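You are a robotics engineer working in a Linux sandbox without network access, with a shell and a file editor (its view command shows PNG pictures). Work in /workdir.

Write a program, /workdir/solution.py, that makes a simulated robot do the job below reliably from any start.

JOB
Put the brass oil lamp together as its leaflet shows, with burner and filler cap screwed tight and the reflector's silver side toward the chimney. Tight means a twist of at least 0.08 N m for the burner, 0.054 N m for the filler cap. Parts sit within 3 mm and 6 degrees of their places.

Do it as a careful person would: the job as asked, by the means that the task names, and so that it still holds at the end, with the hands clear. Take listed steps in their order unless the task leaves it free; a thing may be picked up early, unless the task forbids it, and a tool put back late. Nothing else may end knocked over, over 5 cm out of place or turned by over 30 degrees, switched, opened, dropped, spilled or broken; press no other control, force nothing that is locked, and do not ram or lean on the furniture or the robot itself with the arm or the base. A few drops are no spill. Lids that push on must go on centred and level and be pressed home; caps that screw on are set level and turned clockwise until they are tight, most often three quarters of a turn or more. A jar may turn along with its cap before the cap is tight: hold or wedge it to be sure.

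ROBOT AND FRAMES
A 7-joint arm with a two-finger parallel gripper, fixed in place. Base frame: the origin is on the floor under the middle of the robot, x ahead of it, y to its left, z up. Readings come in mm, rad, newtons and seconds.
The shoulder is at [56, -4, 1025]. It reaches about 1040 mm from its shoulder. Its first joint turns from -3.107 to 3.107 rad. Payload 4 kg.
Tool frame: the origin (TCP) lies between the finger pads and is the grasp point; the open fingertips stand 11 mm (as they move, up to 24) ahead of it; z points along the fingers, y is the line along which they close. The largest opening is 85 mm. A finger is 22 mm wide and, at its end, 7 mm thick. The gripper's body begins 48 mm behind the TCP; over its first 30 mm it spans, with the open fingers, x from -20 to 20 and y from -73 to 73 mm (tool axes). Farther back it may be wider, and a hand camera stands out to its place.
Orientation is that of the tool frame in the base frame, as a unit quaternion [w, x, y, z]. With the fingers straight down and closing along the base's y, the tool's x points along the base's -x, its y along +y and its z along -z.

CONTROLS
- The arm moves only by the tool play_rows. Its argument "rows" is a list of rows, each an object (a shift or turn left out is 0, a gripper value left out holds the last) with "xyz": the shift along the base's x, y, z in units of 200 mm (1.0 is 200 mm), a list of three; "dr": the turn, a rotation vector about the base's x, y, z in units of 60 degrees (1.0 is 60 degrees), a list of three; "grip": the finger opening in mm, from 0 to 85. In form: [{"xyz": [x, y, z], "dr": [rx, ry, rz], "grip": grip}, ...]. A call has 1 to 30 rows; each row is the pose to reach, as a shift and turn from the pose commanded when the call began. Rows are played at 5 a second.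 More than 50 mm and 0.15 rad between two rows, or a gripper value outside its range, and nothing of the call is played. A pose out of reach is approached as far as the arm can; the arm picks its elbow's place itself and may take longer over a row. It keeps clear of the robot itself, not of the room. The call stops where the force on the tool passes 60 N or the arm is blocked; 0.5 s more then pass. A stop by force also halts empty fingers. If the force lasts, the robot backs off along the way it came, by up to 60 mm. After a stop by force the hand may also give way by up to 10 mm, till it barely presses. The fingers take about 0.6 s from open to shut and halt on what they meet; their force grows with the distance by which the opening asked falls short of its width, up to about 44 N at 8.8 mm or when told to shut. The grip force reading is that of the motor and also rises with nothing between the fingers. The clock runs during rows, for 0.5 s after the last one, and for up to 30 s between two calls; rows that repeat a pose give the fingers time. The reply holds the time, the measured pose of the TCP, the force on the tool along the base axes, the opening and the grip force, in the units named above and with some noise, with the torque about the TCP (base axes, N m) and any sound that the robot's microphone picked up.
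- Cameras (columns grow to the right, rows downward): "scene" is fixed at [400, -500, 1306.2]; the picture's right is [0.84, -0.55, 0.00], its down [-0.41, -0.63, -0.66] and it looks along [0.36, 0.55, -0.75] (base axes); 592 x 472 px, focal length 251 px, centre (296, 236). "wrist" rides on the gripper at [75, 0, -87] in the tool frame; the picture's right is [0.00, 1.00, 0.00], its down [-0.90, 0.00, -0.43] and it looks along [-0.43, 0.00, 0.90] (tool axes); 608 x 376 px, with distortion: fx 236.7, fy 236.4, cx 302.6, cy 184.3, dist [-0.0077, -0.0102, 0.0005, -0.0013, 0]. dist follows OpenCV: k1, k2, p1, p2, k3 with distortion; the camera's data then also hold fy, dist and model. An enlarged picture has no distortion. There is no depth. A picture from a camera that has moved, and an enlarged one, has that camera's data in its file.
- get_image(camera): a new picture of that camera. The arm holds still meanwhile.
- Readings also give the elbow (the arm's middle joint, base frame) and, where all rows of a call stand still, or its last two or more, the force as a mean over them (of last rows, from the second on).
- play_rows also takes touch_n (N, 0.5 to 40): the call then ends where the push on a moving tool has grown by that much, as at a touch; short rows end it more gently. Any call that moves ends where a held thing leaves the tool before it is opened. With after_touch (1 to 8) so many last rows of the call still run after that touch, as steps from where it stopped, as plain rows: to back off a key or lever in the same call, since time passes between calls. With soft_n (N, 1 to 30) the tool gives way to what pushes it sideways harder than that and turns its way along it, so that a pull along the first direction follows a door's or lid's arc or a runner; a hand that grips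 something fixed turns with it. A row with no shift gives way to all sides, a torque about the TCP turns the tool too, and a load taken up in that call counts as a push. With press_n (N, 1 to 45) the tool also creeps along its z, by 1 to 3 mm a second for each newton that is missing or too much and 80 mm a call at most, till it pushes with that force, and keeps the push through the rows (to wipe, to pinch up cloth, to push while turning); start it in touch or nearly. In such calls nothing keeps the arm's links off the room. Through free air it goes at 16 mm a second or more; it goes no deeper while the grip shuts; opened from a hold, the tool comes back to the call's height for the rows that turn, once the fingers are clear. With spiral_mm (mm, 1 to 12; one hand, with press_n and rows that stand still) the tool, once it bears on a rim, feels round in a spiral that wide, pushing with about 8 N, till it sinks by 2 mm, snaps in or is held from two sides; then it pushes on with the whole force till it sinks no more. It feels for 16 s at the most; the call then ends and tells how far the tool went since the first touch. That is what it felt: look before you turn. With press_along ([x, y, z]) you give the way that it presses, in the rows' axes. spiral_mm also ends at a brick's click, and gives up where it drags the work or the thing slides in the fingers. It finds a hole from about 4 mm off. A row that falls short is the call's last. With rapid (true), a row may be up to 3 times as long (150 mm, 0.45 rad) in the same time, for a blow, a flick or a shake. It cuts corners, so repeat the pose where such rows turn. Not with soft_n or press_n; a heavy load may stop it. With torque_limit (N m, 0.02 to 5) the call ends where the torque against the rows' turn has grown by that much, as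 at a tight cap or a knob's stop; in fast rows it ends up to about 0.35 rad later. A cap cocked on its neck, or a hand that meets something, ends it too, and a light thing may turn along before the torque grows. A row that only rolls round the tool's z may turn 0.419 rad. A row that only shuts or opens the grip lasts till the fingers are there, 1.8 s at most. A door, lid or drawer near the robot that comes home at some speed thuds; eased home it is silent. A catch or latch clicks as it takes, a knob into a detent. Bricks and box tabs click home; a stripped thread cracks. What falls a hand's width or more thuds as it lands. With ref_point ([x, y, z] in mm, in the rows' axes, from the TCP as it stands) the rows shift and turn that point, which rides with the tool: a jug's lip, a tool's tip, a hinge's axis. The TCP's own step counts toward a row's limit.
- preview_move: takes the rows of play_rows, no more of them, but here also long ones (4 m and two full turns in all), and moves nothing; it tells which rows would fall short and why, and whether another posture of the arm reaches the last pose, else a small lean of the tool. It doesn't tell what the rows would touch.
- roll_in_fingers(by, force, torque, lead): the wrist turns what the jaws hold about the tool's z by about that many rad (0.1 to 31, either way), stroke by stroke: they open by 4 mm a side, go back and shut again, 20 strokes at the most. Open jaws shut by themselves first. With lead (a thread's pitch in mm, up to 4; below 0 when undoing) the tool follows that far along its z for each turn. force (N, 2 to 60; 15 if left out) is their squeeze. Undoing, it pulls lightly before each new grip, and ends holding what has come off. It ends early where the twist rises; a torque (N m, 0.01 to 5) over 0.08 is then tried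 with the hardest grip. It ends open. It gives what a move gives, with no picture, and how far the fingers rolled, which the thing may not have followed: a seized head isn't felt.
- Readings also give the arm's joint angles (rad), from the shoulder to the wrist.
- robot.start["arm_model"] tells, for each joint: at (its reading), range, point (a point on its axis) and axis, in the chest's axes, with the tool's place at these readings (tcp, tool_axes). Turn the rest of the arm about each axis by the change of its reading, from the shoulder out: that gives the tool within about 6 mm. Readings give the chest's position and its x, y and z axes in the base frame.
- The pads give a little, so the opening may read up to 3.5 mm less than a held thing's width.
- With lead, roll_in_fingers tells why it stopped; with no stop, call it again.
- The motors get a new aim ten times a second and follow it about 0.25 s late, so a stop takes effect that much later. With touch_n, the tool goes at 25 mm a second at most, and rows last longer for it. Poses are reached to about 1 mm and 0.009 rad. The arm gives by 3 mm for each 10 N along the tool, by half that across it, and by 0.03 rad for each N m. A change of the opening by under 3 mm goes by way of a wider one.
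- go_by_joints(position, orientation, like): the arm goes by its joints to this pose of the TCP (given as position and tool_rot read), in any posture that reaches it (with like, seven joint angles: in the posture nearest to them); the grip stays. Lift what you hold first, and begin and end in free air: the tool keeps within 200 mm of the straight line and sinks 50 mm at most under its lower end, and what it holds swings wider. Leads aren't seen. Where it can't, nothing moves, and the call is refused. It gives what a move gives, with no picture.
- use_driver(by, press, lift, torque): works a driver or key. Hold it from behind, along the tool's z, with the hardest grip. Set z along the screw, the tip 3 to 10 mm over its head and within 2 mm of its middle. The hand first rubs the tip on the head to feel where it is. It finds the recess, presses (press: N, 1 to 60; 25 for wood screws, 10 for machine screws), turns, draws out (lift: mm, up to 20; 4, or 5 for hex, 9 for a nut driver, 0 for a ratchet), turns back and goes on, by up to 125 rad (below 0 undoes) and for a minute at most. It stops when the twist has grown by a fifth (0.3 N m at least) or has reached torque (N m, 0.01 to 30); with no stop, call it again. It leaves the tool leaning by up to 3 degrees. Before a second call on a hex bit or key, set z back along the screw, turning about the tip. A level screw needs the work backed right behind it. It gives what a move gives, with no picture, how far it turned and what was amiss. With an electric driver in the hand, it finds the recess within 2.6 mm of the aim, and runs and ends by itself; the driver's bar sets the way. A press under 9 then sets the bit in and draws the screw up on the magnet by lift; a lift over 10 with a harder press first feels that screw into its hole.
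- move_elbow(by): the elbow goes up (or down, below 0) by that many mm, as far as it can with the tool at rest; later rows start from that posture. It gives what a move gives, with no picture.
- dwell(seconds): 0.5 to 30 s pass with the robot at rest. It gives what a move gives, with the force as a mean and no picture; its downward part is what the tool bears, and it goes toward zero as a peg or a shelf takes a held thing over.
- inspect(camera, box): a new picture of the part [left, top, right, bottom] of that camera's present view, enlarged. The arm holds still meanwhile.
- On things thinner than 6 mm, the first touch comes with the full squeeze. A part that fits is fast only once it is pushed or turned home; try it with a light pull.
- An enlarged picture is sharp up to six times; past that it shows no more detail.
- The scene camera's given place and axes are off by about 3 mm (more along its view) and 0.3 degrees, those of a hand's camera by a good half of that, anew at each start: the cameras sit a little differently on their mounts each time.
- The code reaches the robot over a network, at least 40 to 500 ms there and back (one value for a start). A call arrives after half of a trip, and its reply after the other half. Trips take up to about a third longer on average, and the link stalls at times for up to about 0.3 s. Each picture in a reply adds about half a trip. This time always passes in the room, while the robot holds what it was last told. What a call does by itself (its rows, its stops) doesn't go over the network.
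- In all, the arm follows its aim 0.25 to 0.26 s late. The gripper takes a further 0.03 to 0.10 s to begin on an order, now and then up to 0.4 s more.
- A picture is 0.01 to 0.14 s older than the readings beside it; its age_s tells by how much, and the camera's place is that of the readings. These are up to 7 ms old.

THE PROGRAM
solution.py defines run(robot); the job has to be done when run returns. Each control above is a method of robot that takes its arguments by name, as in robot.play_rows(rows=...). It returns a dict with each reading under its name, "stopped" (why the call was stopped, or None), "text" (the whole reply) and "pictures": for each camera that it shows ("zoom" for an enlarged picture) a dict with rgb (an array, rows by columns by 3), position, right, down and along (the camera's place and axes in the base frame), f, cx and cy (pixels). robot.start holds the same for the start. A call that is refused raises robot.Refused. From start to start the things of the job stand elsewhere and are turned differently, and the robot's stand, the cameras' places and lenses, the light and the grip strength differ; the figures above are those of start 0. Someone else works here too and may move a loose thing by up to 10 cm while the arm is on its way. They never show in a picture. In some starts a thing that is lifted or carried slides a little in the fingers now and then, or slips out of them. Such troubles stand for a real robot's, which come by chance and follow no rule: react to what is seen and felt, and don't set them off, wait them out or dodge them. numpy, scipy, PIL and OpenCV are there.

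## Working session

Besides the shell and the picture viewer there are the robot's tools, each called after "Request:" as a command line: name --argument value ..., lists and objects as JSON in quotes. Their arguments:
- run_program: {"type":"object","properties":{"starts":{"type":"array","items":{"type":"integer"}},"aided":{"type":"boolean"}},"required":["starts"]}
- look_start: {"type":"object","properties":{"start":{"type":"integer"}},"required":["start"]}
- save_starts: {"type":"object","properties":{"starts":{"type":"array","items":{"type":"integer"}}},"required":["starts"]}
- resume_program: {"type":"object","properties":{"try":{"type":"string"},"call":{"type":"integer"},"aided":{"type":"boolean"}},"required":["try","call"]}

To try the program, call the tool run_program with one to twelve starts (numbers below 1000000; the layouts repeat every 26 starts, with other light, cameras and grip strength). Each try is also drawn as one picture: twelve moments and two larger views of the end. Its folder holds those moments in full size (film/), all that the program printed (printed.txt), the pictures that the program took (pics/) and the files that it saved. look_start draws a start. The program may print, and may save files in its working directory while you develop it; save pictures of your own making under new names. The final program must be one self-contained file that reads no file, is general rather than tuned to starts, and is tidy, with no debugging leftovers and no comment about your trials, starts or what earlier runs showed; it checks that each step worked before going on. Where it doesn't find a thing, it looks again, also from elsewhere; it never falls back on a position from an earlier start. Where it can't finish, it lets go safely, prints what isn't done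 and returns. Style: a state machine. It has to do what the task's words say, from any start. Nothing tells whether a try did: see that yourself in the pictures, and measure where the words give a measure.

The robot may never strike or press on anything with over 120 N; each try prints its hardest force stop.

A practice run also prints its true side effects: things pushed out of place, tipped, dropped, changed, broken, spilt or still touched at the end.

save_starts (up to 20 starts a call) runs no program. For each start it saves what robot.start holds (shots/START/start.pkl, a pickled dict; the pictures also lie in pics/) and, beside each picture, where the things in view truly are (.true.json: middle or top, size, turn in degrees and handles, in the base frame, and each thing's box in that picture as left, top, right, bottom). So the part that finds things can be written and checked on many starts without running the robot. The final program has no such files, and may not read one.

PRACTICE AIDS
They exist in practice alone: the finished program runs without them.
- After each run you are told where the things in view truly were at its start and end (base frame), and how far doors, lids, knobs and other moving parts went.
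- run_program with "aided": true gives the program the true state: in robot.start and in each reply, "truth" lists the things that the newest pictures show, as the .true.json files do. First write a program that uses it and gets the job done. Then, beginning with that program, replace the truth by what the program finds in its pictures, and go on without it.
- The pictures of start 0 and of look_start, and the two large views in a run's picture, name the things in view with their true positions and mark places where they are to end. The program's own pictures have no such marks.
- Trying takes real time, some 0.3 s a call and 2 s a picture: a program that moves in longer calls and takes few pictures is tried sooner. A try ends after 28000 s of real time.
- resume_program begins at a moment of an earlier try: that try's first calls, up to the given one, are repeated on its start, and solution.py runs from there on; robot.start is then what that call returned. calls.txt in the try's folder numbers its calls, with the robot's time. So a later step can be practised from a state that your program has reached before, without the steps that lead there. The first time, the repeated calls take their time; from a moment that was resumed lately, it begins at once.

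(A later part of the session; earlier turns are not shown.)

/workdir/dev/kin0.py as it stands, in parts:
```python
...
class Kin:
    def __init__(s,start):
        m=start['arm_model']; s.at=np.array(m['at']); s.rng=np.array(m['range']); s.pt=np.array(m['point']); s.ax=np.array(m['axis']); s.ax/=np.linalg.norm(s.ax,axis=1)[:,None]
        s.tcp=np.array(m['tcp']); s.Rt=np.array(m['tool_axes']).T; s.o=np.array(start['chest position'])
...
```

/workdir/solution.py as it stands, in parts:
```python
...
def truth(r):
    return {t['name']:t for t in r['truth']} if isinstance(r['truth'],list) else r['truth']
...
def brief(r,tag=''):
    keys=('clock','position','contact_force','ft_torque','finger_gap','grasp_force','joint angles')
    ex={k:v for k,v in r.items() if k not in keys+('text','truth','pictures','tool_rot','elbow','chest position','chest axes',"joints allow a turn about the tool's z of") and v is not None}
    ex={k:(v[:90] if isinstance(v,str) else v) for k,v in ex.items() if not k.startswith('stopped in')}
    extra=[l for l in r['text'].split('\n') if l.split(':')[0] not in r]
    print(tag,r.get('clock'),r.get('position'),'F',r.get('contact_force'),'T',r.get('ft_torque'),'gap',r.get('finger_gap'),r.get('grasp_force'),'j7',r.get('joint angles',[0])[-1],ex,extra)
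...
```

View /workdir/m.png

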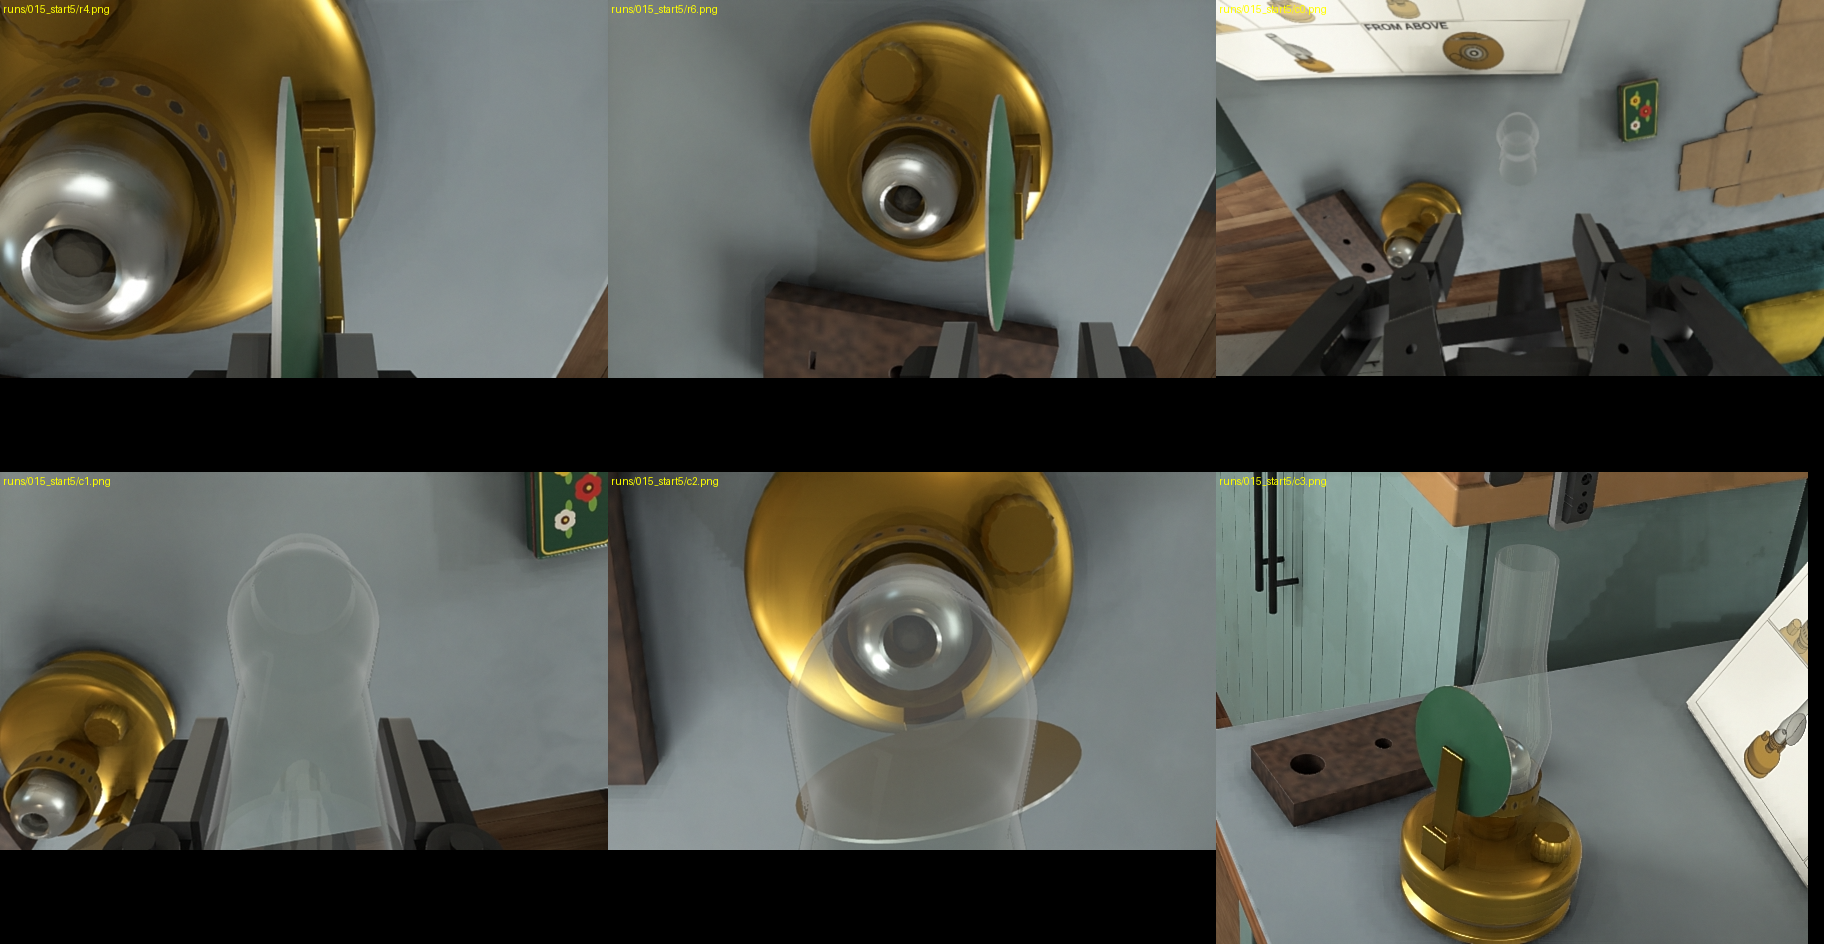

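```bash
cd /workdir; mkdir -p src; cat > src/p1_geom.py <<'E'
"""Assembles the oil lamp: filler cap, burner, wick, flame dome, reflector, chimney.

Lengths are in mm, angles in rad, poses are 4 x 4 matrices in the base frame.
A part's own frame has its origin in the middle of its foot and z along its axis.
"""
import itertools
from collections import namedtuple

import cv2
import numpy as np
from scipy import ndimage
from scipy.spatial.transform import Rotation

# ----------------------------------------------------------------------------- geometry

DEG = np.pi / 180
UP = np.array([0.0, 0.0, 1.0])


class Setback(Exception):
    """A step did not go as it should; the state machine decides what follows."""


def rot(x=0.0, y=0.0, z=0.0):
    return Rotation.from_rotvec([x, y, z]).as_matrix()


def turn_of(matrix):
    return Rotation.from_matrix(matrix).as_rotvec()


def pose(place=(0, 0, 0), turn=None):
    out = np.eye(4)
    out[:3, 3] = place
    if turn is not None:
        out[:3, :3] = turn
    return out


def inv(frame):
    return pose(-frame[:3, :3].T @ frame[:3, 3], frame[:3, :3].T)


def apply(frame, points):
    return np.asarray(points, float) @ frame[:3, :3].T + frame[:3, 3]


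def shifted(frame, shift):
    return pose(frame[:3, 3] + shift, frame[:3, :3])


def wrap(angle):
    return (angle + np.pi) % (2 * np.pi) - np.pi


def yaw_of(frame):
    return np.arctan2(-frame[0, 1], frame[1, 1])


def tilt_of(frame):
    return np.arccos(np.clip(frame[2, 2], -1, 1))


def toward(angle):
    return np.array([np.cos(angle), np.sin(angle), 0.0])


def hand_pose(place, heading, lean=0.0):
    """Tool pose with the camera on the side `heading` and the fingers leaning that way."""
    return pose(place, rot(z=heading) @ rot(y=-lean) @ np.diag([1.0, -1.0, -1.0]))


def heading_of(tool):
    return np.arctan2(tool[0, 1], -tool[1, 1])


def lean_of(tool):
    return np.arctan2(tool[:3, 2] @ toward(heading_of(tool)), -tool[2, 2])


def tips_ahead(opening):
    """How far the fingertips stand ahead of the TCP."""
    return float(np.interp(opening, [0, 12, 25, 40, 55, 70, 85], [24.1, 24.3, 23.8, 22.4, 19.9, 16.1, 11]))


# ----------------------------------------------------------------------------- the parts

FILLER = np.array([-39.4, -11.4, 0.0])
SOCKET = np.array([0.0, 46.0, 0.0])
STEM_BEHIND_DISC = 4.5
DISC_MIDDLE = np.array([0.0, -STEM_BEHIND_DISC, 75.0])
WICK_IN_BLOCK = np.array([0.0, 5.0, 4.0])
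REFLECTOR_IN_BLOCK = np.array([0.0, 60.0, 5.0])

# Where each part's foot ends, in the frame of the lamp's base.
SEAT = {
    "cap": FILLER + [0, 0, 55.5],
    "burner": np.array([0.0, 0.0, 57.0]),
    "wick": np.array([0.0, 0.0, 68.0]),
    "dome": np.array([0.0, 0.0, 87.0]),
    "reflector": SOCKET + [0, 0, 57.0],
    "chimney": np.array([0.0, 0.0, 87.0]),
}
ORDER = list(SEAT)


def drum(radius, bottom, top, at=(0, 0, 0)):
    return pose(np.add(at, [0, 0, (bottom + top) / 2])), np.array([radius, (top - bottom) / 2])


def brick(width, depth, bottom, top, at=(0, 0, 0)):
    return pose(np.add(at, [0, 0, (bottom + top) / 2])), np.array([width, depth, top - bottom]) / 2


# Solids for keeping clear: a pose and the half sizes of a cylinder (two) or a box (three).
SOLIDS = {
    "base": [drum(60, 0, 50), drum(42, 50, 55), drum(15.7, 50, 66), drum(7.5, 50, 64, FILLER),
             brick(21, 11.4, 50, 74, SOCKET)],
    "cap": [drum(12.4, 0, 15)],
    "burner": [drum(16, 0, 12), drum(20, 12, 24), drum(27, 24, 45)],
    "wick": [drum(5.5, 0, 47)],
    "dome": [drum(18.3, 0, 34)],
    "chimney": [drum(24, 0, 20), drum(29, 20, 70), drum(24, 70, 90), drum(18.3, 90, 165)],
    "reflector": [(pose(DISC_MIDDLE, rot(x=np.pi / 2)), np.array([42.0, 3.0])), brick(16, 3, 0, 75)],
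    "block": [brick(80, 180, 0, 22)],
}
E
cat > src/p2_plan.py <<'E'


# ----------------------------------------------------------------------------- keeping clear

def skin(frame, half, spacing):
    """Points on the surface of a solid."""
    def span(h):
        return np.linspace(-h, h, int(np.ceil(2 * h / spacing)) + 1)

    if len(half) == 3:
        grid = np.stack(np.meshgrid(*map(span, half)), -1).reshape(-1, 3)
        return apply(frame, grid[(np.abs(grid) > half - 1e-6).any(1)])
    points = []
    for radius in np.arange(half[0], 0, -spacing):
        angles = np.linspace(0, 2 * np.pi, max(6, int(2 * np.pi * radius / spacing)), endpoint=False)
        for z in span(half[1]) if radius == half[0] else (-half[1], half[1]):
            points += [(radius * np.cos(a), radius * np.sin(a), z) for a in angles]
    return apply(frame, points)


def distance_to(frame, half, points):
    """Distance from points to a solid, below zero inside it."""
    local = (points - frame[:3, 3]) @ frame[:3, :3]
    if len(half) == 2:
        local = np.stack([np.hypot(local[..., 0], local[..., 1]), local[..., 2]], -1)
    beyond = np.abs(local) - half
    return np.sqrt((np.maximum(beyond, 0) ** 2).sum(-1)) + np.minimum(beyond.max(-1), 0)


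def span_box(x0, x1, y0, y1, z0, z1):
    low, high = np.array([x0, y0, z0], float), np.array([x1, y1, z1], float)
    return pose((low + high) / 2), np.abs(high - low) / 2


def link_box(start, end, width, thickness):
    """A finger link between two (y, z) points of the tool frame."""
    step = np.subtract(end, start)
    middle = np.add(start, end) / 2
    turn = rot(x=np.arctan2(step[1], step[0]))
    return pose([0, *middle], turn), np.array([width, np.hypot(*step) + thickness, thickness]) / 2


def finger_solids(opening):
    tip, inner = tips_ahead(opening), opening / 2
    knuckle = np.interp(opening, [0, 25, 55, 85], [57, 61, 64, 63]), -np.interp(opening, [0, 25, 55, 85], [63, 69, 78, 87])
    solids = []
    for side in (-1, 1):
        solids += [span_box(-11, 11, side * inner, side * (inner + 7), tip - 38, tip),
                   span_box(-8, 8, side * (inner + 7), side * (inner + 13), tip - 44, tip - 6),
                   link_box((side * (inner + 7), tip - 44), (side * (inner + 26), tip - 51), 30, 13),
                   link_box((side * (inner + 26), tip - 51), (side * knuckle[0], knuckle[1]), 28, 13),
                   link_box((side * (inner + 7), tip - 44), (side * 13, -78), 39, 13)]
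    return solids


HAND_BODY = [span_box(-16, 16, -26, 26, -66, -48), span_box(-16, 16, -42, 42, -103, -66),
             drum(38, -150, -103), drum(47, -260, -150), span_box(-56, -33, -15, 15, -121, -82),
             span_box(60, 96, -15, 15, -118, -82), span_box(35, 70, -6, 6, -128, -104),
             span_box(35, 80, -48, 48, -172, -134)]
BODY_POINTS = np.vstack([skin(*solid, 16) for solid in HAND_BODY])
PART_POINTS = {name: np.vstack([skin(*solid, 10) for solid in solids]) for name, solids in SOLIDS.items()}


def hand_points(*openings):
    return np.vstack([BODY_POINTS] + [skin(*solid, 12) for gap in openings for solid in finger_solids(gap)])


class Reach:
    """What the arm can reach with its elbow up."""

    def __init__(self, start):
        model = start["arm_model"]
        joints = np.array(model["point"]) + start["chest position"]
        self.shoulder = np.array([*joints[0, :2], joints[1, 2]])
        self.upper = np.linalg.norm(joints[3] - joints[1])
        self.fore = np.linalg.norm(joints[5] - joints[3])
        self.hand = np.linalg.norm(np.add(model["tcp"], start["chest position"]) - joints[5])

    def bearing(self, place):
        return np.arctan2(place[1] - self.shoulder[1], place[0] - self.shoulder[0])

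    def joints(self, tool):
        wrist = tool[:3, 3] - self.hand * tool[:3, 2] - self.shoulder
        cosine = (wrist @ wrist - self.upper ** 2 - self.fore ** 2) / (2 * self.upper * self.fore)
        elbow = np.arccos(np.clip(cosine, -1, 1))
        swing = np.arctan2(wrist[1], wrist[0])
        lift = (np.arctan2(np.hypot(*wrist[:2]), wrist[2])
                - np.arctan2(self.fore * np.sin(elbow), self.upper + self.fore * np.cos(elbow)))
        rest = (rot(z=swing) @ rot(y=lift + elbow)).T @ tool[:3, :3] @ np.diag([-1.0, -1.0, 1.0])
        return np.array([swing, lift, 0.0, elbow, -np.arctan2(rest[1, 2], rest[0, 2]),
                         np.arccos(np.clip(rest[2, 2], -1, 1)), -np.arctan2(rest[2, 1], -rest[2, 0])])

    def allows(self, tool, spare=0.0):
        q = self.joints(tool)
        return (0.3 + spare < q[3] < 2.4 and abs(q[4]) < 2.0 and 0.15 < q[5] < 1.95 and abs(q[6]) < 2.85)


class World:
    """The table and the things on it, as last seen."""

    def __init__(self):
        self.table = 740.0
        self.poses = {}
        self.fixtures = []
        self.clutter = None

    def solids(self, without=()):
        return self.fixtures + [(frame @ own, half) for name, frame in self.poses.items()
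                                if name not in without for own, half in SOLIDS[name]]

    def clearance(self, tools, points, without=(), table=True):
        """Least distance from points that ride with the tool to anything else, 60 at most."""
        least, solids = 60.0, self.solids(without)
        for tool in tools:
            cloud = apply(tool, points)
            low, high = cloud.min(0), cloud.max(0)
            if table:
                least = min(least, low[2] - self.table)
            if self.clutter is not None:
                least = min(least, self.clutter.distance(cloud, self.table))
            for frame, half in solids:
                centre, size = frame[:3, 3], np.linalg.norm(half)
                if np.linalg.norm(np.clip(centre, low, high) - centre) < size + least:
                    least = min(least, distance_to(frame, half, cloud).min())
            if least < 0:
                break
        return least

    def seat(self, name):
        return self.poses["base"] @ pose(SEAT[name])
E
cat > src/p3_arm.py <<'E'


# ----------------------------------------------------------------------------- the arm

CAMERA_IN_TOOL = np.array([75.0, 0.0, -87.0])


class Arm:
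    """Moves the tool and keeps the newest readings."""

    def __init__(self, robot, world):
        self.robot, self.world = robot, world
        self.reach = Reach(robot.start)
        self.opening = 85.0
        self.held = None
        self.in_hand = None
        self.note(robot.start)

    def note(self, reply):
        self.reply = reply
        w, x, y, z = reply["tool_rot"]
        self.tool = pose(reply["position"], Rotation.from_quat([x, y, z, w]).as_matrix())
        self.gap = reply["finger_gap"]
        return reply

    @property
    def place(self):
        return self.tool[:3, 3].copy()

    def play(self, steps, **options):
        """Plays (shift, turn) steps; returns why the call was stopped, if it was."""
        rows = [{"xyz": (np.asarray(shift) / 200).tolist(), "dr": (np.asarray(turn) / (60 * DEG)).tolist(),
                 "grip": float(self.opening)} for shift, turn in steps]
        reply = self.note(self.robot.play_rows(rows=rows, **options))
        if self.held and (self.gap < GRIP[self.held].width - 4.5 or "left the" in (reply["stopped"] or "")):
            name, self.held = self.held, None
            raise Setback(f"the {name} slipped out of the fingers")
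        if "out of reach" in reply["text"]:
            return "out of reach"
        return reply["stopped"]

    def shift(self, shift, turn=(0, 0, 0), step=25.0, turn_step=0.1, rest=1, **options):
        """A straight move from the commanded pose."""
        shift, turn = np.array(shift, float), np.array(turn, float)
        count = int(max(1, np.ceil(np.linalg.norm(shift) / step), np.ceil(np.linalg.norm(turn) / turn_step)))
        for first in range(0, count, 28):
            rows = min(28, count - first)
            steps = [(shift * k / count, turn * k / count) for k in range(1, rows + 1)]
            stop = self.play(steps + steps[-1:] * (rest if first + rows == count else 0), **options)
            if stop:
                return stop
        return None

    def follow(self, tools):
        """Passes through closely spaced poses in free air."""
        for first in range(0, len(tools), 22):
            steps = [(tool[:3, 3] - self.place, turn_of(tool[:3, :3] @ self.tool[:3, :3].T))
                     for tool in tools[first:first + 22]]
            stop = self.play(steps + steps[-1:])
            if stop:
                raise Setback(f"the way was not free ({stop[:60]})")

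    def go_straight(self, goal, **options):
        return self.shift(goal[:3, 3] - self.place, turn_of(goal[:3, :3] @ self.tool[:3, :3].T), **options)

    def settle(self, goal, point=(0, 0, 0), within=0.45, tries=5):
        """Corrects small errors until a point of the tool is level with where the goal has it."""
        for _ in range(tries):
            error = apply(goal, point) - apply(self.tool, point)
            turn = turn_of(goal[:3, :3] @ self.tool[:3, :3].T)
            if np.hypot(*error[:2]) < within and abs(error[2]) < 1.2 and np.linalg.norm(turn) < 0.012:
                return
            self.shift(error - np.cross(turn, self.tool[:3, :3] @ point), turn)

    def set_opening(self, opening):
        self.opening = opening
        self.play([((0, 0, 0), (0, 0, 0))] * 2)

    # Free moves are straight in place, lean and roll, the heading counted from the arm's bearing.

    def coordinates(self, tool, near=0.0):
        roll = heading_of(tool) - self.reach.bearing(tool[:3, 3])
        return np.array([*tool[:3, 3], near + wrap(roll - near), lean_of(tool)])

    def tool_at(self, coordinates):
        return hand_pose(coordinates[:3], coordinates[3] + self.reach.bearing(coordinates), coordinates[4])

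    def leg(self, start, end, step=30.0, eased=True):
        change = end - start
        count = int(np.ceil(max(np.linalg.norm(change[:3]) / step,
                                (abs(change[3]) + abs(change[4]) + np.linalg.norm(change[:2]) / 500) / 0.13, 1)))
        marks = np.arange(1, count + 1, dtype=float)
        if eased and count > 1:
            marks = np.r_[0.25, np.linspace(0.8, count - 0.8, count), count - 0.25, count]
        return [self.tool_at(start + change * mark / count) for mark in marks]

    def points(self):
        cloud = hand_points(self.gap if self.held else self.opening)
        return np.vstack([cloud, apply(self.in_hand, PART_POINTS[self.held])]) if self.held else cloud

    def drawn_in(self, coordinates):
        """The same pose, moved toward the shoulder as far as is needed to reach it."""
        for pull in range(0, 200, 10):
            nearer = coordinates - np.r_[pull * toward(self.reach.bearing(coordinates)), 0, 0]
            if self.reach.allows(self.tool_at(nearer), 0.03 if pull else 0):
                return nearer
        return coordinates

    def routes(self, start, end):
        """Ways that rise, cross and sink, the low and short ones first."""
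        across = np.cross(UP, end[:3] - start[:3])
        across = np.r_[across / max(np.linalg.norm(across), 1e-6), 0, 0]
        options = itertools.product((0, 15, 35, 60, 90, 125, 165, 210, 260), (0, -60, 60, -120, 120))
        for rise, aside in sorted(options, key=lambda option: option[0] + 0.4 * abs(option[1])):
            height = max(start[2], end[2]) + rise
            first, last = (np.r_[c[:2], height, c[3:]] for c in (start, end))
            vias = [first, (first + last) / 2 + aside * across, last] if aside else [first, last]
            yield [start] + [self.drawn_in(via) for via in vias] + [end]

    def travel(self, goal, margin=22.0):
        """Goes to a pose round or over the things on the table."""
        start = self.coordinates(self.tool, near=self.reply["joint angles"][6])
        end = self.coordinates(goal)
        cloud, without = self.points(), (self.held,)

        def room(tools):
            return self.world.clearance(tools, cloud, without)

        at_start, at_end = room([self.tool]), room([goal])
        for wanted in (margin, margin / 3):
            for route in self.routes(start, end):
                needs = [min(wanted, at_start - 1.5)] + [wanted] * (len(route) - 3) + [min(wanted, at_end - 1.5)]
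                legs = [(a, b, need) for a, b, need in zip(route, route[1:], needs) if np.abs(b - a) @ [1, 1, 1, 99, 99] > 1]
                if all(room(self.leg(a, b, 14, False)) >= need for a, b, need in legs) and all(
                        self.reach.allows(tool, -0.1) or abs(a[3]) > 2.6
                        for a, b, _ in legs for tool in self.leg(a, b, 40, False)):
                    for a, b, _ in legs:
                        self.follow(self.leg(a, b, 24 if self.held else 36))
                    return
        raise Setback("there is no clear way")
E
cat > dev/log.py <<'E'


# ---- development wrapper
import json as _json, time as _time
from PIL import Image as _Image
class _Logged:
    def __init__(s, robot):
        s._r=robot; s.start=robot.start; s.Refused=robot.Refused; s.n=0; s.f=open('log.txt','w'); s.tag=''; s.truth={}; s.last=robot.start; s.grip=85
        s._truth(robot.start,True)
    def _truth(s,r,quiet=False):
        for t in r.get('truth') or []:
            if 'size' not in t: continue
            k=t['name'].split()[-1]; o=s.truth.get(k)
            if o and not quiet and (np.abs(np.subtract(o['centre'],t['centre'])).max()>1.5 or abs(o['tilt']-t['tilt'])>1):
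                s.f.write(f"      truth {k} {t['centre']} y{t['yaw']} t{t['tilt']}\n")
            s.truth[k]=t
    def __getattr__(s,name):
        fn=getattr(s._r,name)
        def call(**kw):
            r=fn(**kw); s.n+=1
            if 'position' in r: s.last=r
            opt={k:v for k,v in kw.items() if k not in('rows','box','camera')}
            if 'rows' in kw: opt['n']=len(kw['rows']); opt['g']=round(kw['rows'][-1]['grip'],1); opt['d']=np.round(np.array(kw['rows'][-1]['xyz'])*200,1).tolist()
            known=('clock','position','tool_rot','contact_force','ft_torque','finger_gap','grasp_force','joint angles','elbow','chest position','chest axes',"joints allow a turn about the tool's z of",'mean force','stops so far')
            extra=[l[:130] for l in r['text'].split('\n') if l.split(':')[0] not in known] if name not in('inspect','get_image') else []
            s.f.write(f"{s.n} {name} {opt} t{r.get('clock')} p{r.get('position')} F{r.get('contact_force')} Tz{(r.get('ft_torque') or [0,0,None])[2]} gap{r.get('finger_gap')} gf{r.get('grasp_force')} {extra or ''}\n")
            s._truth(r)
            for k,p in r.get('pictures',{}).items():
                d={a:(b.tolist() if hasattr(b,'tolist') else b) for a,b in p.items() if a!='rgb'}
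                d.update(tcp=s.last['position'],quat=s.last['tool_rot'],gap=s.last['finger_gap'],truth=s.truth,tag=s.tag,kind=k,call=s.n)
                _json.dump(d,open(f'v{s.n:03d}.json','w'))
            s.f.flush()
            return r
        return call
_run=run
def run(robot):
    global LOG, print
    LOG=_Logged(robot); t=_time.time(); import builtins
    def print(*a):
        builtins.print(*a); LOG.f.write('## '+' '.join(map(str,a))+'\n')
    try: _run(LOG)
    finally: print('real',round(_time.time()-t),'s, cpu',round(_time.process_time()),'calls',LOG.n); LOG.f.flush()
E
cat > dev/j1.py <<'E'

Grip=namedtuple('Grip','width opening tips')
GRIP={'cap':Grip(24.3,42,4),'burner':Grip(54,72,27),'wick':Grip(10.5,28,35),'dome':Grip(36.6,54,15.5),'reflector':Grip(6,28,81),'chimney':Grip(36.5,56,128)}
def from_truth(world):
    H={'base':37,'cap':7.5,'burner':22.5,'wick':23.5,'dome':17,'chimney':82.5,'block':11}
    for k,t in LOG.truth.items():
        R=rot(z=t['yaw']*DEG)
        if k in H: world.poses[k]=pose(np.array(t['centre'])-[0,0,H[k]],R)
        if k=='reflector': world.poses[k]=pose(np.array(t['centre'])+R@[0,3+np.sin(t['tilt']*DEG)*58,-58.5],R)
def zoom(arm,points,tag,pad=1.25):
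    cam=arm.tool@pose(CAMERA_IN_TOOL,np.array([[0,1,0],[-.9023,0,-.431],[-.431,0,.9023]]).T)
    q=apply(inv(cam),points); uv=q[:,:2]/q[:,2:]*236.7+[302.6,184.3]
    lo,hi=uv.min(0),uv.max(0); c=(lo+hi)/2; h=min(188,max(188/6,(hi-lo)[1]/2*pad,(hi-lo)[0]/2*pad*376/608)); w=h*608/376
    c=np.clip(c,[w,h],[608-w,376-h]); LOG.tag=tag
    arm.robot.inspect(camera='wrist',box=[float(v) for v in (c[0]-w,c[1]-h,c[0]+w,c[1]+h)])
def grasp_pose(name,frame,heading,lean):
    g=GRIP[name]; tool=hand_pose([0,0,0],heading,lean)
    tips=apply(frame,[0,-STEM_BEHIND_DISC*(name=='reflector'),g.tips+ (6 if name!='cap' else 9)*abs(np.sin(lean))])
    return shifted(tool,tips-tool[:3,2]*tips_ahead(g.width))
RISE={'cap':18,'burner':14,'wick':39,'dome':40,'reflector':23,'chimney':40}
def run(robot):
    world=World(); arm=Arm(robot,world); from_truth(world)
    arm.shift([0,0,max(0,1080-arm.place[2])])
    for y in (-380,-200,-20,160):
        t=hand_pose([0,0,0],0,15*DEG); t=shifted(t,np.array([570,y,1220])-apply(t,CAMERA_IN_TOOL))
        arm.travel(t); LOG.tag='survey'; robot.inspect(camera='wrist',box=[130,0,478,215]); from_truth(world)
        print(arm.reply['joint angles'],np.round(arm.reach.joints(arm.tool),2))
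    LOG.tag='scene'; robot.get_image(camera='scene'); from_truth(world)
    B=world.poses['base']; b=arm.reach.bearing(B[:3,3])
    for roll,lean,h in ((0,25,160),(90,10,110),(-90,10,110),(0,10,60)):
        t=hand_pose(B[:3,3]+[0,0,74+h],b+roll*DEG,lean*DEG); t=shifted(t,-t[:3,2]*h*0+toward(b+roll*DEG)*-h*np.tan(lean*DEG)); t=arm.tool_at(arm.drawn_in(arm.coordinates(t)))
        if world.clearance([t],arm.points())<15: t=arm.tool_at(arm.drawn_in(arm.coordinates(shifted(t,[0,0,70]))))
        arm.travel(t); zoom(arm,apply(B,PART_POINTS['base']),'base',1.1); from_truth(world)
    for name in ORDER:
      try:
        for attempt in range(3):
            F=world.poses[name]; best=None; cloud=hand_points(GRIP[name].opening); S=world.seat(name)
            heads=[yaw_of(F),yaw_of(F)+np.pi] if name=='reflector' else np.arange(0,360,15)*DEG
            for lean in np.array([0,8,16,24])*DEG:
                if name not in('cap','burner','reflector') and not arm.reach.allows(shifted(grasp_pose(name,S,arm.reach.bearing(S[:3,3]),lean),[0,0,RISE[name]+5])): continue
                for hd in heads:
                    t=grasp_pose(name,F,hd,lean); up=shifted(t,[0,0,70])
                    if not(arm.reach.allows(t) and arm.reach.allows(up)): continue
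                    c=world.clearance([shifted(t,[0,0,z]) for z in (0,25,50,70)],cloud,(name,),False)
                    sc=min(c,14)-lean/DEG*.3-abs(arm.coordinates(t)[3])*.7
                    if c>3 and (best is None or sc>best[0]): best=(sc,t,c,lean)
            if best is None: raise Setback('no grasp')
            _,t,c,lean=best; print(name,'roll',round(arm.coordinates(t)[3],2),'lean',round(lean/DEG),'clear',round(c,1))
            arm.set_opening(GRIP[name].opening); arm.travel(shifted(t,[0,0,70])); zoom(arm,apply(F,PART_POINTS[name]),'look '+name,1.5); robot.get_image(camera='scene'); from_truth(world)
            if np.linalg.norm(world.poses[name][:3,3]-F[:3,3])<2: break
            print('MOVED',name,F[:3,3],world.poses[name][:3,3])
        if LOG.truth[name]['tilt']>10: print('lying'); continue
        arm.go_straight(shifted(t,[0,0,8])); arm.settle(shifted(t,[0,0,8])); arm.shift([0,0,t[2,3]-arm.place[2]]); arm.set_opening(0)
        if arm.gap<3: robot.get_image(camera='scene'); raise Setback('empty')
        arm.held=name; arm.in_hand=inv(arm.tool)@F
        def check(tag):
            zoom(arm,apply(arm.tool@arm.in_hand,PART_POINTS[name]),tag+' '+name,1.2); robot.get_image(camera='scene'); from_truth(world)
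            d=(inv(arm.tool)@world.poses[name])[:3,3]-arm.in_hand[:3,3]; tl=LOG.truth[name]['tilt']
            if np.abs(d).max()>1.6 or tl>1.5: print('SLID',name,tag,np.round(d,1),tl)
            return d
        check('grip'); arm.shift([0,0,25]); check('lift')
        S=world.seat(name); cl=arm.points(); best=None
        for hd in ([0] if name=='reflector' else np.arange(0,360,15)*DEG):
            g=(S if name=='reflector' else pose(S[:3,3],rot(z=hd)))@inv(arm.in_hand); up=shifted(g,[0,0,RISE[name]])
            if not arm.reach.allows(up): continue
            c=world.clearance([g,up],hand_points(arm.gap),(name,'base','burner','dome','wick','cap'),False); sc=min(c,20)-abs(arm.coordinates(g)[3]-(2.3 if name in('cap','burner') and lean==0 else 0))
            if best is None or sc>best[0]: best=(sc,g)
        if best is None:
            print('cannot reach seat',name); arm.shift([0,0,-25],step=2,touch_n=3); arm.held=None; arm.set_opening(GRIP[name].opening); arm.shift([0,0,50]); continue
        g=best[1]; up=shifted(g,[0,0,RISE[name]]); arm.travel(up); d=check('over')
        if np.abs(d).max()>1.6: up=up@pose(-d); g=g@pose(-d)
        arm.settle(up,arm.in_hand[:3,3])
        arm.shift([0,0,-RISE[name]-2],step=2.5,touch_n=3); print(' short',round(arm.place[2]-g[2,3],1))
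        if arm.place[2]-g[2,3]>5.5:
            arm.shift([0,0,0],rest=4,press_n=8,spiral_mm=4,press_along=[0,0,-1]); print(' spiral',round(arm.place[2]-g[2,3],1)); arm.shift([0,0,4])
        check('down')
        if name in('cap','burner') and lean==0:
            for k in range(6):
                p=arm.place; roll=arm.coordinates(arm.tool,arm.reply['joint angles'][6])[3]; stop=arm.shift([0,0,0],[0,0,-(roll+2.3)],turn_step=.14,rest=0,press_n=8,torque_limit=0.2)
                if stop: print(' stroke',k,stop[:60],round(arm.place[2]-g[2,3],1)); break
                p=arm.place; arm.held=None; arm.shift([0,0,4]); arm.set_opening(GRIP[name].width+9); arm.shift([0,0,14]); arm.shift([0,0,0],[0,0,4.6],turn_step=.4); t=hand_pose(p,heading_of(arm.tool)); arm.go_straight(t); arm.settle(t); arm.set_opening(0)
        arm.held=None; arm.set_opening(GRIP[name].width+12); arm.go_straight(arm.tool_at(arm.drawn_in(arm.coordinates(shifted(arm.tool,[0,0,50])))))
        zoom(arm,apply(world.poses['base'],PART_POINTS['base']),'after '+name,1.3); robot.get_image(camera='scene'); from_truth(world)
        print(' end',name,np.round(world.poses[name][:3,3]-world.seat(name)[:3,3],1),LOG.truth[name]['tilt'])
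      except Setback as e:
        print('SETBACK',name,e,arm.place,arm.reply['stopped']); robot.dwell(seconds=2); LOG.tag='setback'; robot.get_image(camera='wrist'); robot.get_image(camera='scene'); print(LOG.truth[name]); from_truth(world)
        arm.held=None; arm.set_opening(60); arm.go_straight(arm.tool_at(arm.drawn_in(arm.coordinates(shifted(arm.tool,[0,0,60])))))
E
cat src/p1_geom.py src/p2_plan.py src/p3_arm.py dev/j1.py dev/log.py > solution.py
```

```text
(no output)
```

Request:
run_program --starts '[1]' --aided true

```text
start 1: the program ran to its end; ended at 467 s after 269 calls; force stops 0; side effects: none; picture: runs/016_start1/film.png
truly, at the start (base frame, mm): lamp base middle [636.0, -9.0, 777.0], turned -87.0 degrees; round wick middle [643.0, 147.0, 767.0], turned -96.0 degrees; flame dome middle [484.0, -236.0, 757.0], turned 66.0 degrees; round reflector middle [693.0, 142.0, 803.0], turned -96.0 degrees; glass chimney middle [692.0, -127.0, 822.0], turned -95.0 degrees; filler cap middle [594.0, -225.0, 747.0], turned 46.0 degrees; burner middle [484.0, -18.0, 762.0], turned 108.0 degrees; brown mailer left inner wall middle [580.0, -394.0, 741.0], turned to -0.0 degrees (shut 90.0, open 0.0); brown mailer left front ear middle [511.0, -455.0, 741.0], turned to -0.0 degrees (shut 90.0, open 0.0); brown mailer left wall top middle [580.0, -420.0, 741.0], turned to -0.0 degrees (shut 90.0, open 0.0); brown mailer left outer wall middle [580.0, -448.0, 741.0], turned to -0.0 degrees (shut 90.0, open 0.0); painted rose tin middle [690.0, -295.0, 751.0], turned 0.0 degrees; brown mailer left back ear middle [649.0, -456.0, 741.0], turned to 0.0 degrees (shut 90.0, open 0.0); brown mailer front wall middle [510.0, -550.0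, 741.0], turned to 0.0 degrees (shut 90.0, open 0.0); brown mailer middle [580.0, -550.0, 741.0], turned -90.0 degrees; brown mailer left lid wing middle [720.0, -466.0, 741.0], turned to 0.0 degrees (shut 90.0, open 0.0)
truly, at the end (base frame, mm): lamp base middle [637.0, -9.0, 777.0], turned -89.0 degrees; round wick middle [637.0, -9.0, 832.0], turned -105.0 degrees; flame dome middle [637.0, -9.0, 844.0], turned 91.0 degrees; round reflector middle [678.0, -8.0, 855.0], turned -89.0 degrees; glass chimney middle [638.0, -9.0, 910.0], turned -75.0 degrees; filler cap middle [625.0, 31.0, 803.0], turned -155.0 degrees; burner middle [637.0, -9.0, 820.0], turned 59.0 degrees; lamp parts block middle [638.0, 148.0, 751.0], turned -96.0 degrees; oil lamp leaflet middle [943.0, 14.0, 873.0], turned -98.0 degrees; painted rose tin middle [690.0, -295.0, 751.0], turned 0.0 degrees
truly, parts that move: brown mailer left inner wall turns from 90 (shut) to 0 (open) degrees: -0 at the start, -0 to -0 on the way, -0 at the end; brown mailer left front ear turns from 90 (shut) to 0 (open) degrees: -0 at the start, -0 to -0 on the way, -0 at the end; brown mailer left wall top turns from 90 (shut) to 0 (open) degrees: -0 at the start, -0 to -0 on the way, -0 at the end; brown mailer left outer wall turns from 90 (shut) to 0 (open) degrees: -0 at the start, -0 to -0 on the way, -0 at the end; brown mailer left back ear turns from 90 (shut) to 0 (open) degrees: 0 at the start, 0 to 0 on the way, 0 at the end; brown mailer front wall turns from 90 (shut) to 0 (open) degrees: 0 at the start, 0 to 0 on the way, 0 at the end; brown mailer left lid wing turns from 90 (shut) to 0 (open) degrees: 0 at the start, 0 to 0 on the way, 0 at the end; brown mailer back wall turns from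 90 (shut) to 0 (open) degrees: -0 at the start, -0 to -0 on the way, -0 at the end
[-0.864, 0.572, -0.168, 0.888, -0.084, 1.492, 0.73] [-0.79  0.57  0.    0.89 -0.19  1.5   0.78]
[-0.648, 0.298, -0.246, 1.319, -0.03, 1.299, 0.422] [-0.47  0.28  0.    1.33 -0.12  1.3   0.49]
[-0.332, 0.173, -0.34, 1.489, 0.059, 1.225, -0.009] [-0.05  0.16  0.    1.5  -0.01  1.23  0.05]
[0.072, 0.265, -0.435, 1.384, 0.239, 1.285, -0.513] [ 0.39  0.24  0.    1.39  0.1   1.27 -0.41]
cap roll -0.12 lean 0 clear 45.5
 short 2.6
 stroke 2 stopped in row 28: the torque grew by the amount asked; the  -3.5
 end cap [-0.9  0.8  0. ] 0
burner roll 0.04 lean 0 clear 60.0
 short 3.3
 stroke 3 stopped in row 14: the torque grew by the amount asked; the  -2.7
 end burner [0.  0.  0.5] 0
wick roll 0.01 lean 0 clear 16.4
 short 31.7
 spiral -0.9
SLID wick down [ 0.2  0.3 -1.3] 2
 end wick [0.  0.  0.5] 0
dome roll -0.02 lean 0 clear 60.0
 short 0.1
 end dome [0. 0. 0.] 0
reflector roll 1.25 lean 0 clear 60.0
 short 16.8
 spiral -0.4
 end reflector [ 1.   0.3 -0.5] 3
chimney roll -0.06 lean 0 clear 31.6
 short -0.3
 end chimney [1.  0.  0.5] 0
real 564 s, cpu 3 calls 269
```

```bash
cd /workdir && ls && ls src dev runs | head -80 && wc -l src/* dev/*.py && cat src/p1_geom.py
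```

```text
dev
m.png
m2.png
mont.py
pics
runs
shots
show.sh
solution.py
src
start0
dev:
e1.py
e10.py
e2.py
e3.py
e4.py
e5.py
e6.py
e7.py
e8.py
e9.py
j1.py
kin.py
kin0.py
lib0.py
lib1.py
log.py
t1.py
viz.py

runs:
003_start0
004_start0
005_start5
006_start0
007_start0
008_start0
009_start5
010_start5
011_start5
012_start5
013_start5
014_start5
015_start5
016_start1

src:
p1_geom.py
p2_plan.py
p3_arm.py
  126 src/p1_geom.py
  130 src/p2_plan.py
  140 src/p3_arm.py
   16 dev/e1.py
   18 dev/e10.py
   29 dev/e2.py
   29 dev/e3.py
   19 dev/e4.py
   19 dev/e5.py
   14 dev/e6.py
   26 dev/e7.py
   28 dev/e8.py
   11 dev/e9.py
   87 dev/j1.py
   38 dev/kin.py
   20 dev/kin0.py
   66 dev/lib0.py
   42 dev/lib1.py
   42 dev/log.py
   13 dev/t1.py
   33 dev/viz.py
  946 total
"""Assembles the oil lamp: filler cap, burner, wick, flame dome, reflector, chimney.

Lengths are in mm, angles in rad, poses are 4 x 4 matrices in the base frame.
A part's own frame has its origin in the middle of its foot and z along its axis.
"""
import itertools
from collections import namedtuple

import cv2
import numpy as np
from scipy import ndimage
from scipy.spatial.transform import Rotation

# ----------------------------------------------------------------------------- geometry

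DEG = np.pi / 180
UP = np.array([0.0, 0.0, 1.0])


class Setback(Exception):
    """A step did not go as it should; the state machine decides what follows."""


def rot(x=0.0, y=0.0, z=0.0):
    return Rotation.from_rotvec([x, y, z]).as_matrix()


def turn_of(matrix):
    return Rotation.from_matrix(matrix).as_rotvec()


def pose(place=(0, 0, 0), turn=None):
    out = np.eye(4)
    out[:3, 3] = place
    if turn is not None:
        out[:3, :3] = turn
    return out


def inv(frame):
    return pose(-frame[:3, :3].T @ frame[:3, 3], frame[:3, :3].T)


def apply(frame, points):
    return np.asarray(points, float) @ frame[:3, :3].T + frame[:3, 3]


def shifted(frame, shift):
    return pose(frame[:3, 3] + shift, frame[:3, :3])


def wrap(angle):
    return (angle + np.pi) % (2 * np.pi) - np.pi


def yaw_of(frame):
    return np.arctan2(-frame[0, 1], frame[1, 1])


def tilt_of(frame):
    return np.arccos(np.clip(frame[2, 2], -1, 1))


def toward(angle):
    return np.array([np.cos(angle), np.sin(angle), 0.0])


def hand_pose(place, heading, lean=0.0):
    """Tool pose with the camera on the side `heading` and the fingers leaning that way."""
    return pose(place, rot(z=heading) @ rot(y=-lean) @ np.diag([1.0, -1.0, -1.0]))


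def heading_of(tool):
    return np.arctan2(tool[0, 1], -tool[1, 1])


def lean_of(tool):
    return np.arctan2(tool[:3, 2] @ toward(heading_of(tool)), -tool[2, 2])


def tips_ahead(opening):
    """How far the fingertips stand ahead of the TCP."""
    return float(np.interp(opening, [0, 12, 25, 40, 55, 70, 85], [24.1, 24.3, 23.8, 22.4, 19.9, 16.1, 11]))


# ----------------------------------------------------------------------------- the parts

FILLER = np.array([-39.4, -11.4, 0.0])
SOCKET = np.array([0.0, 46.0, 0.0])
STEM_BEHIND_DISC = 4.5
DISC_MIDDLE = np.array([0.0, -STEM_BEHIND_DISC, 75.0])
WICK_IN_BLOCK = np.array([0.0, 5.0, 4.0])
REFLECTOR_IN_BLOCK = np.array([0.0, 60.0, 5.0])

# Where each part's foot ends, in the frame of the lamp's base.
SEAT = {
    "cap": FILLER + [0, 0, 55.5],
    "burner": np.array([0.0, 0.0, 57.0]),
    "wick": np.array([0.0, 0.0, 68.0]),
    "dome": np.array([0.0, 0.0, 87.0]),
    "reflector": SOCKET + [0, 0, 57.0],
    "chimney": np.array([0.0, 0.0, 87.0]),
}
ORDER = list(SEAT)


def drum(radius, bottom, top, at=(0, 0, 0)):
    return pose(np.add(at, [0, 0, (bottom + top) / 2])), np.array([radius, (top - bottom) / 2])


def brick(width, depth, bottom, top, at=(0, 0, 0)):
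    return pose(np.add(at, [0, 0, (bottom + top) / 2])), np.array([width, depth, top - bottom]) / 2


# Solids for keeping clear: a pose and the half sizes of a cylinder (two) or a box (three).
SOLIDS = {
    "base": [drum(60, 0, 50), drum(42, 50, 55), drum(15.7, 50, 66), drum(7.5, 50, 64, FILLER),
             brick(21, 11.4, 50, 74, SOCKET)],
    "cap": [drum(12.4, 0, 15)],
    "burner": [drum(16, 0, 12), drum(20, 12, 24), drum(27, 24, 45)],
    "wick": [drum(5.5, 0, 47)],
    "dome": [drum(18.3, 0, 34)],
    "chimney": [drum(24, 0, 20), drum(29, 20, 70), drum(24, 70, 90), drum(18.3, 90, 165)],
    "reflector": [(pose(DISC_MIDDLE, rot(x=np.pi / 2)), np.array([42.0, 3.0])), brick(16, 3, 0, 75)],
    "block": [brick(80, 180, 0, 22)],
}
```

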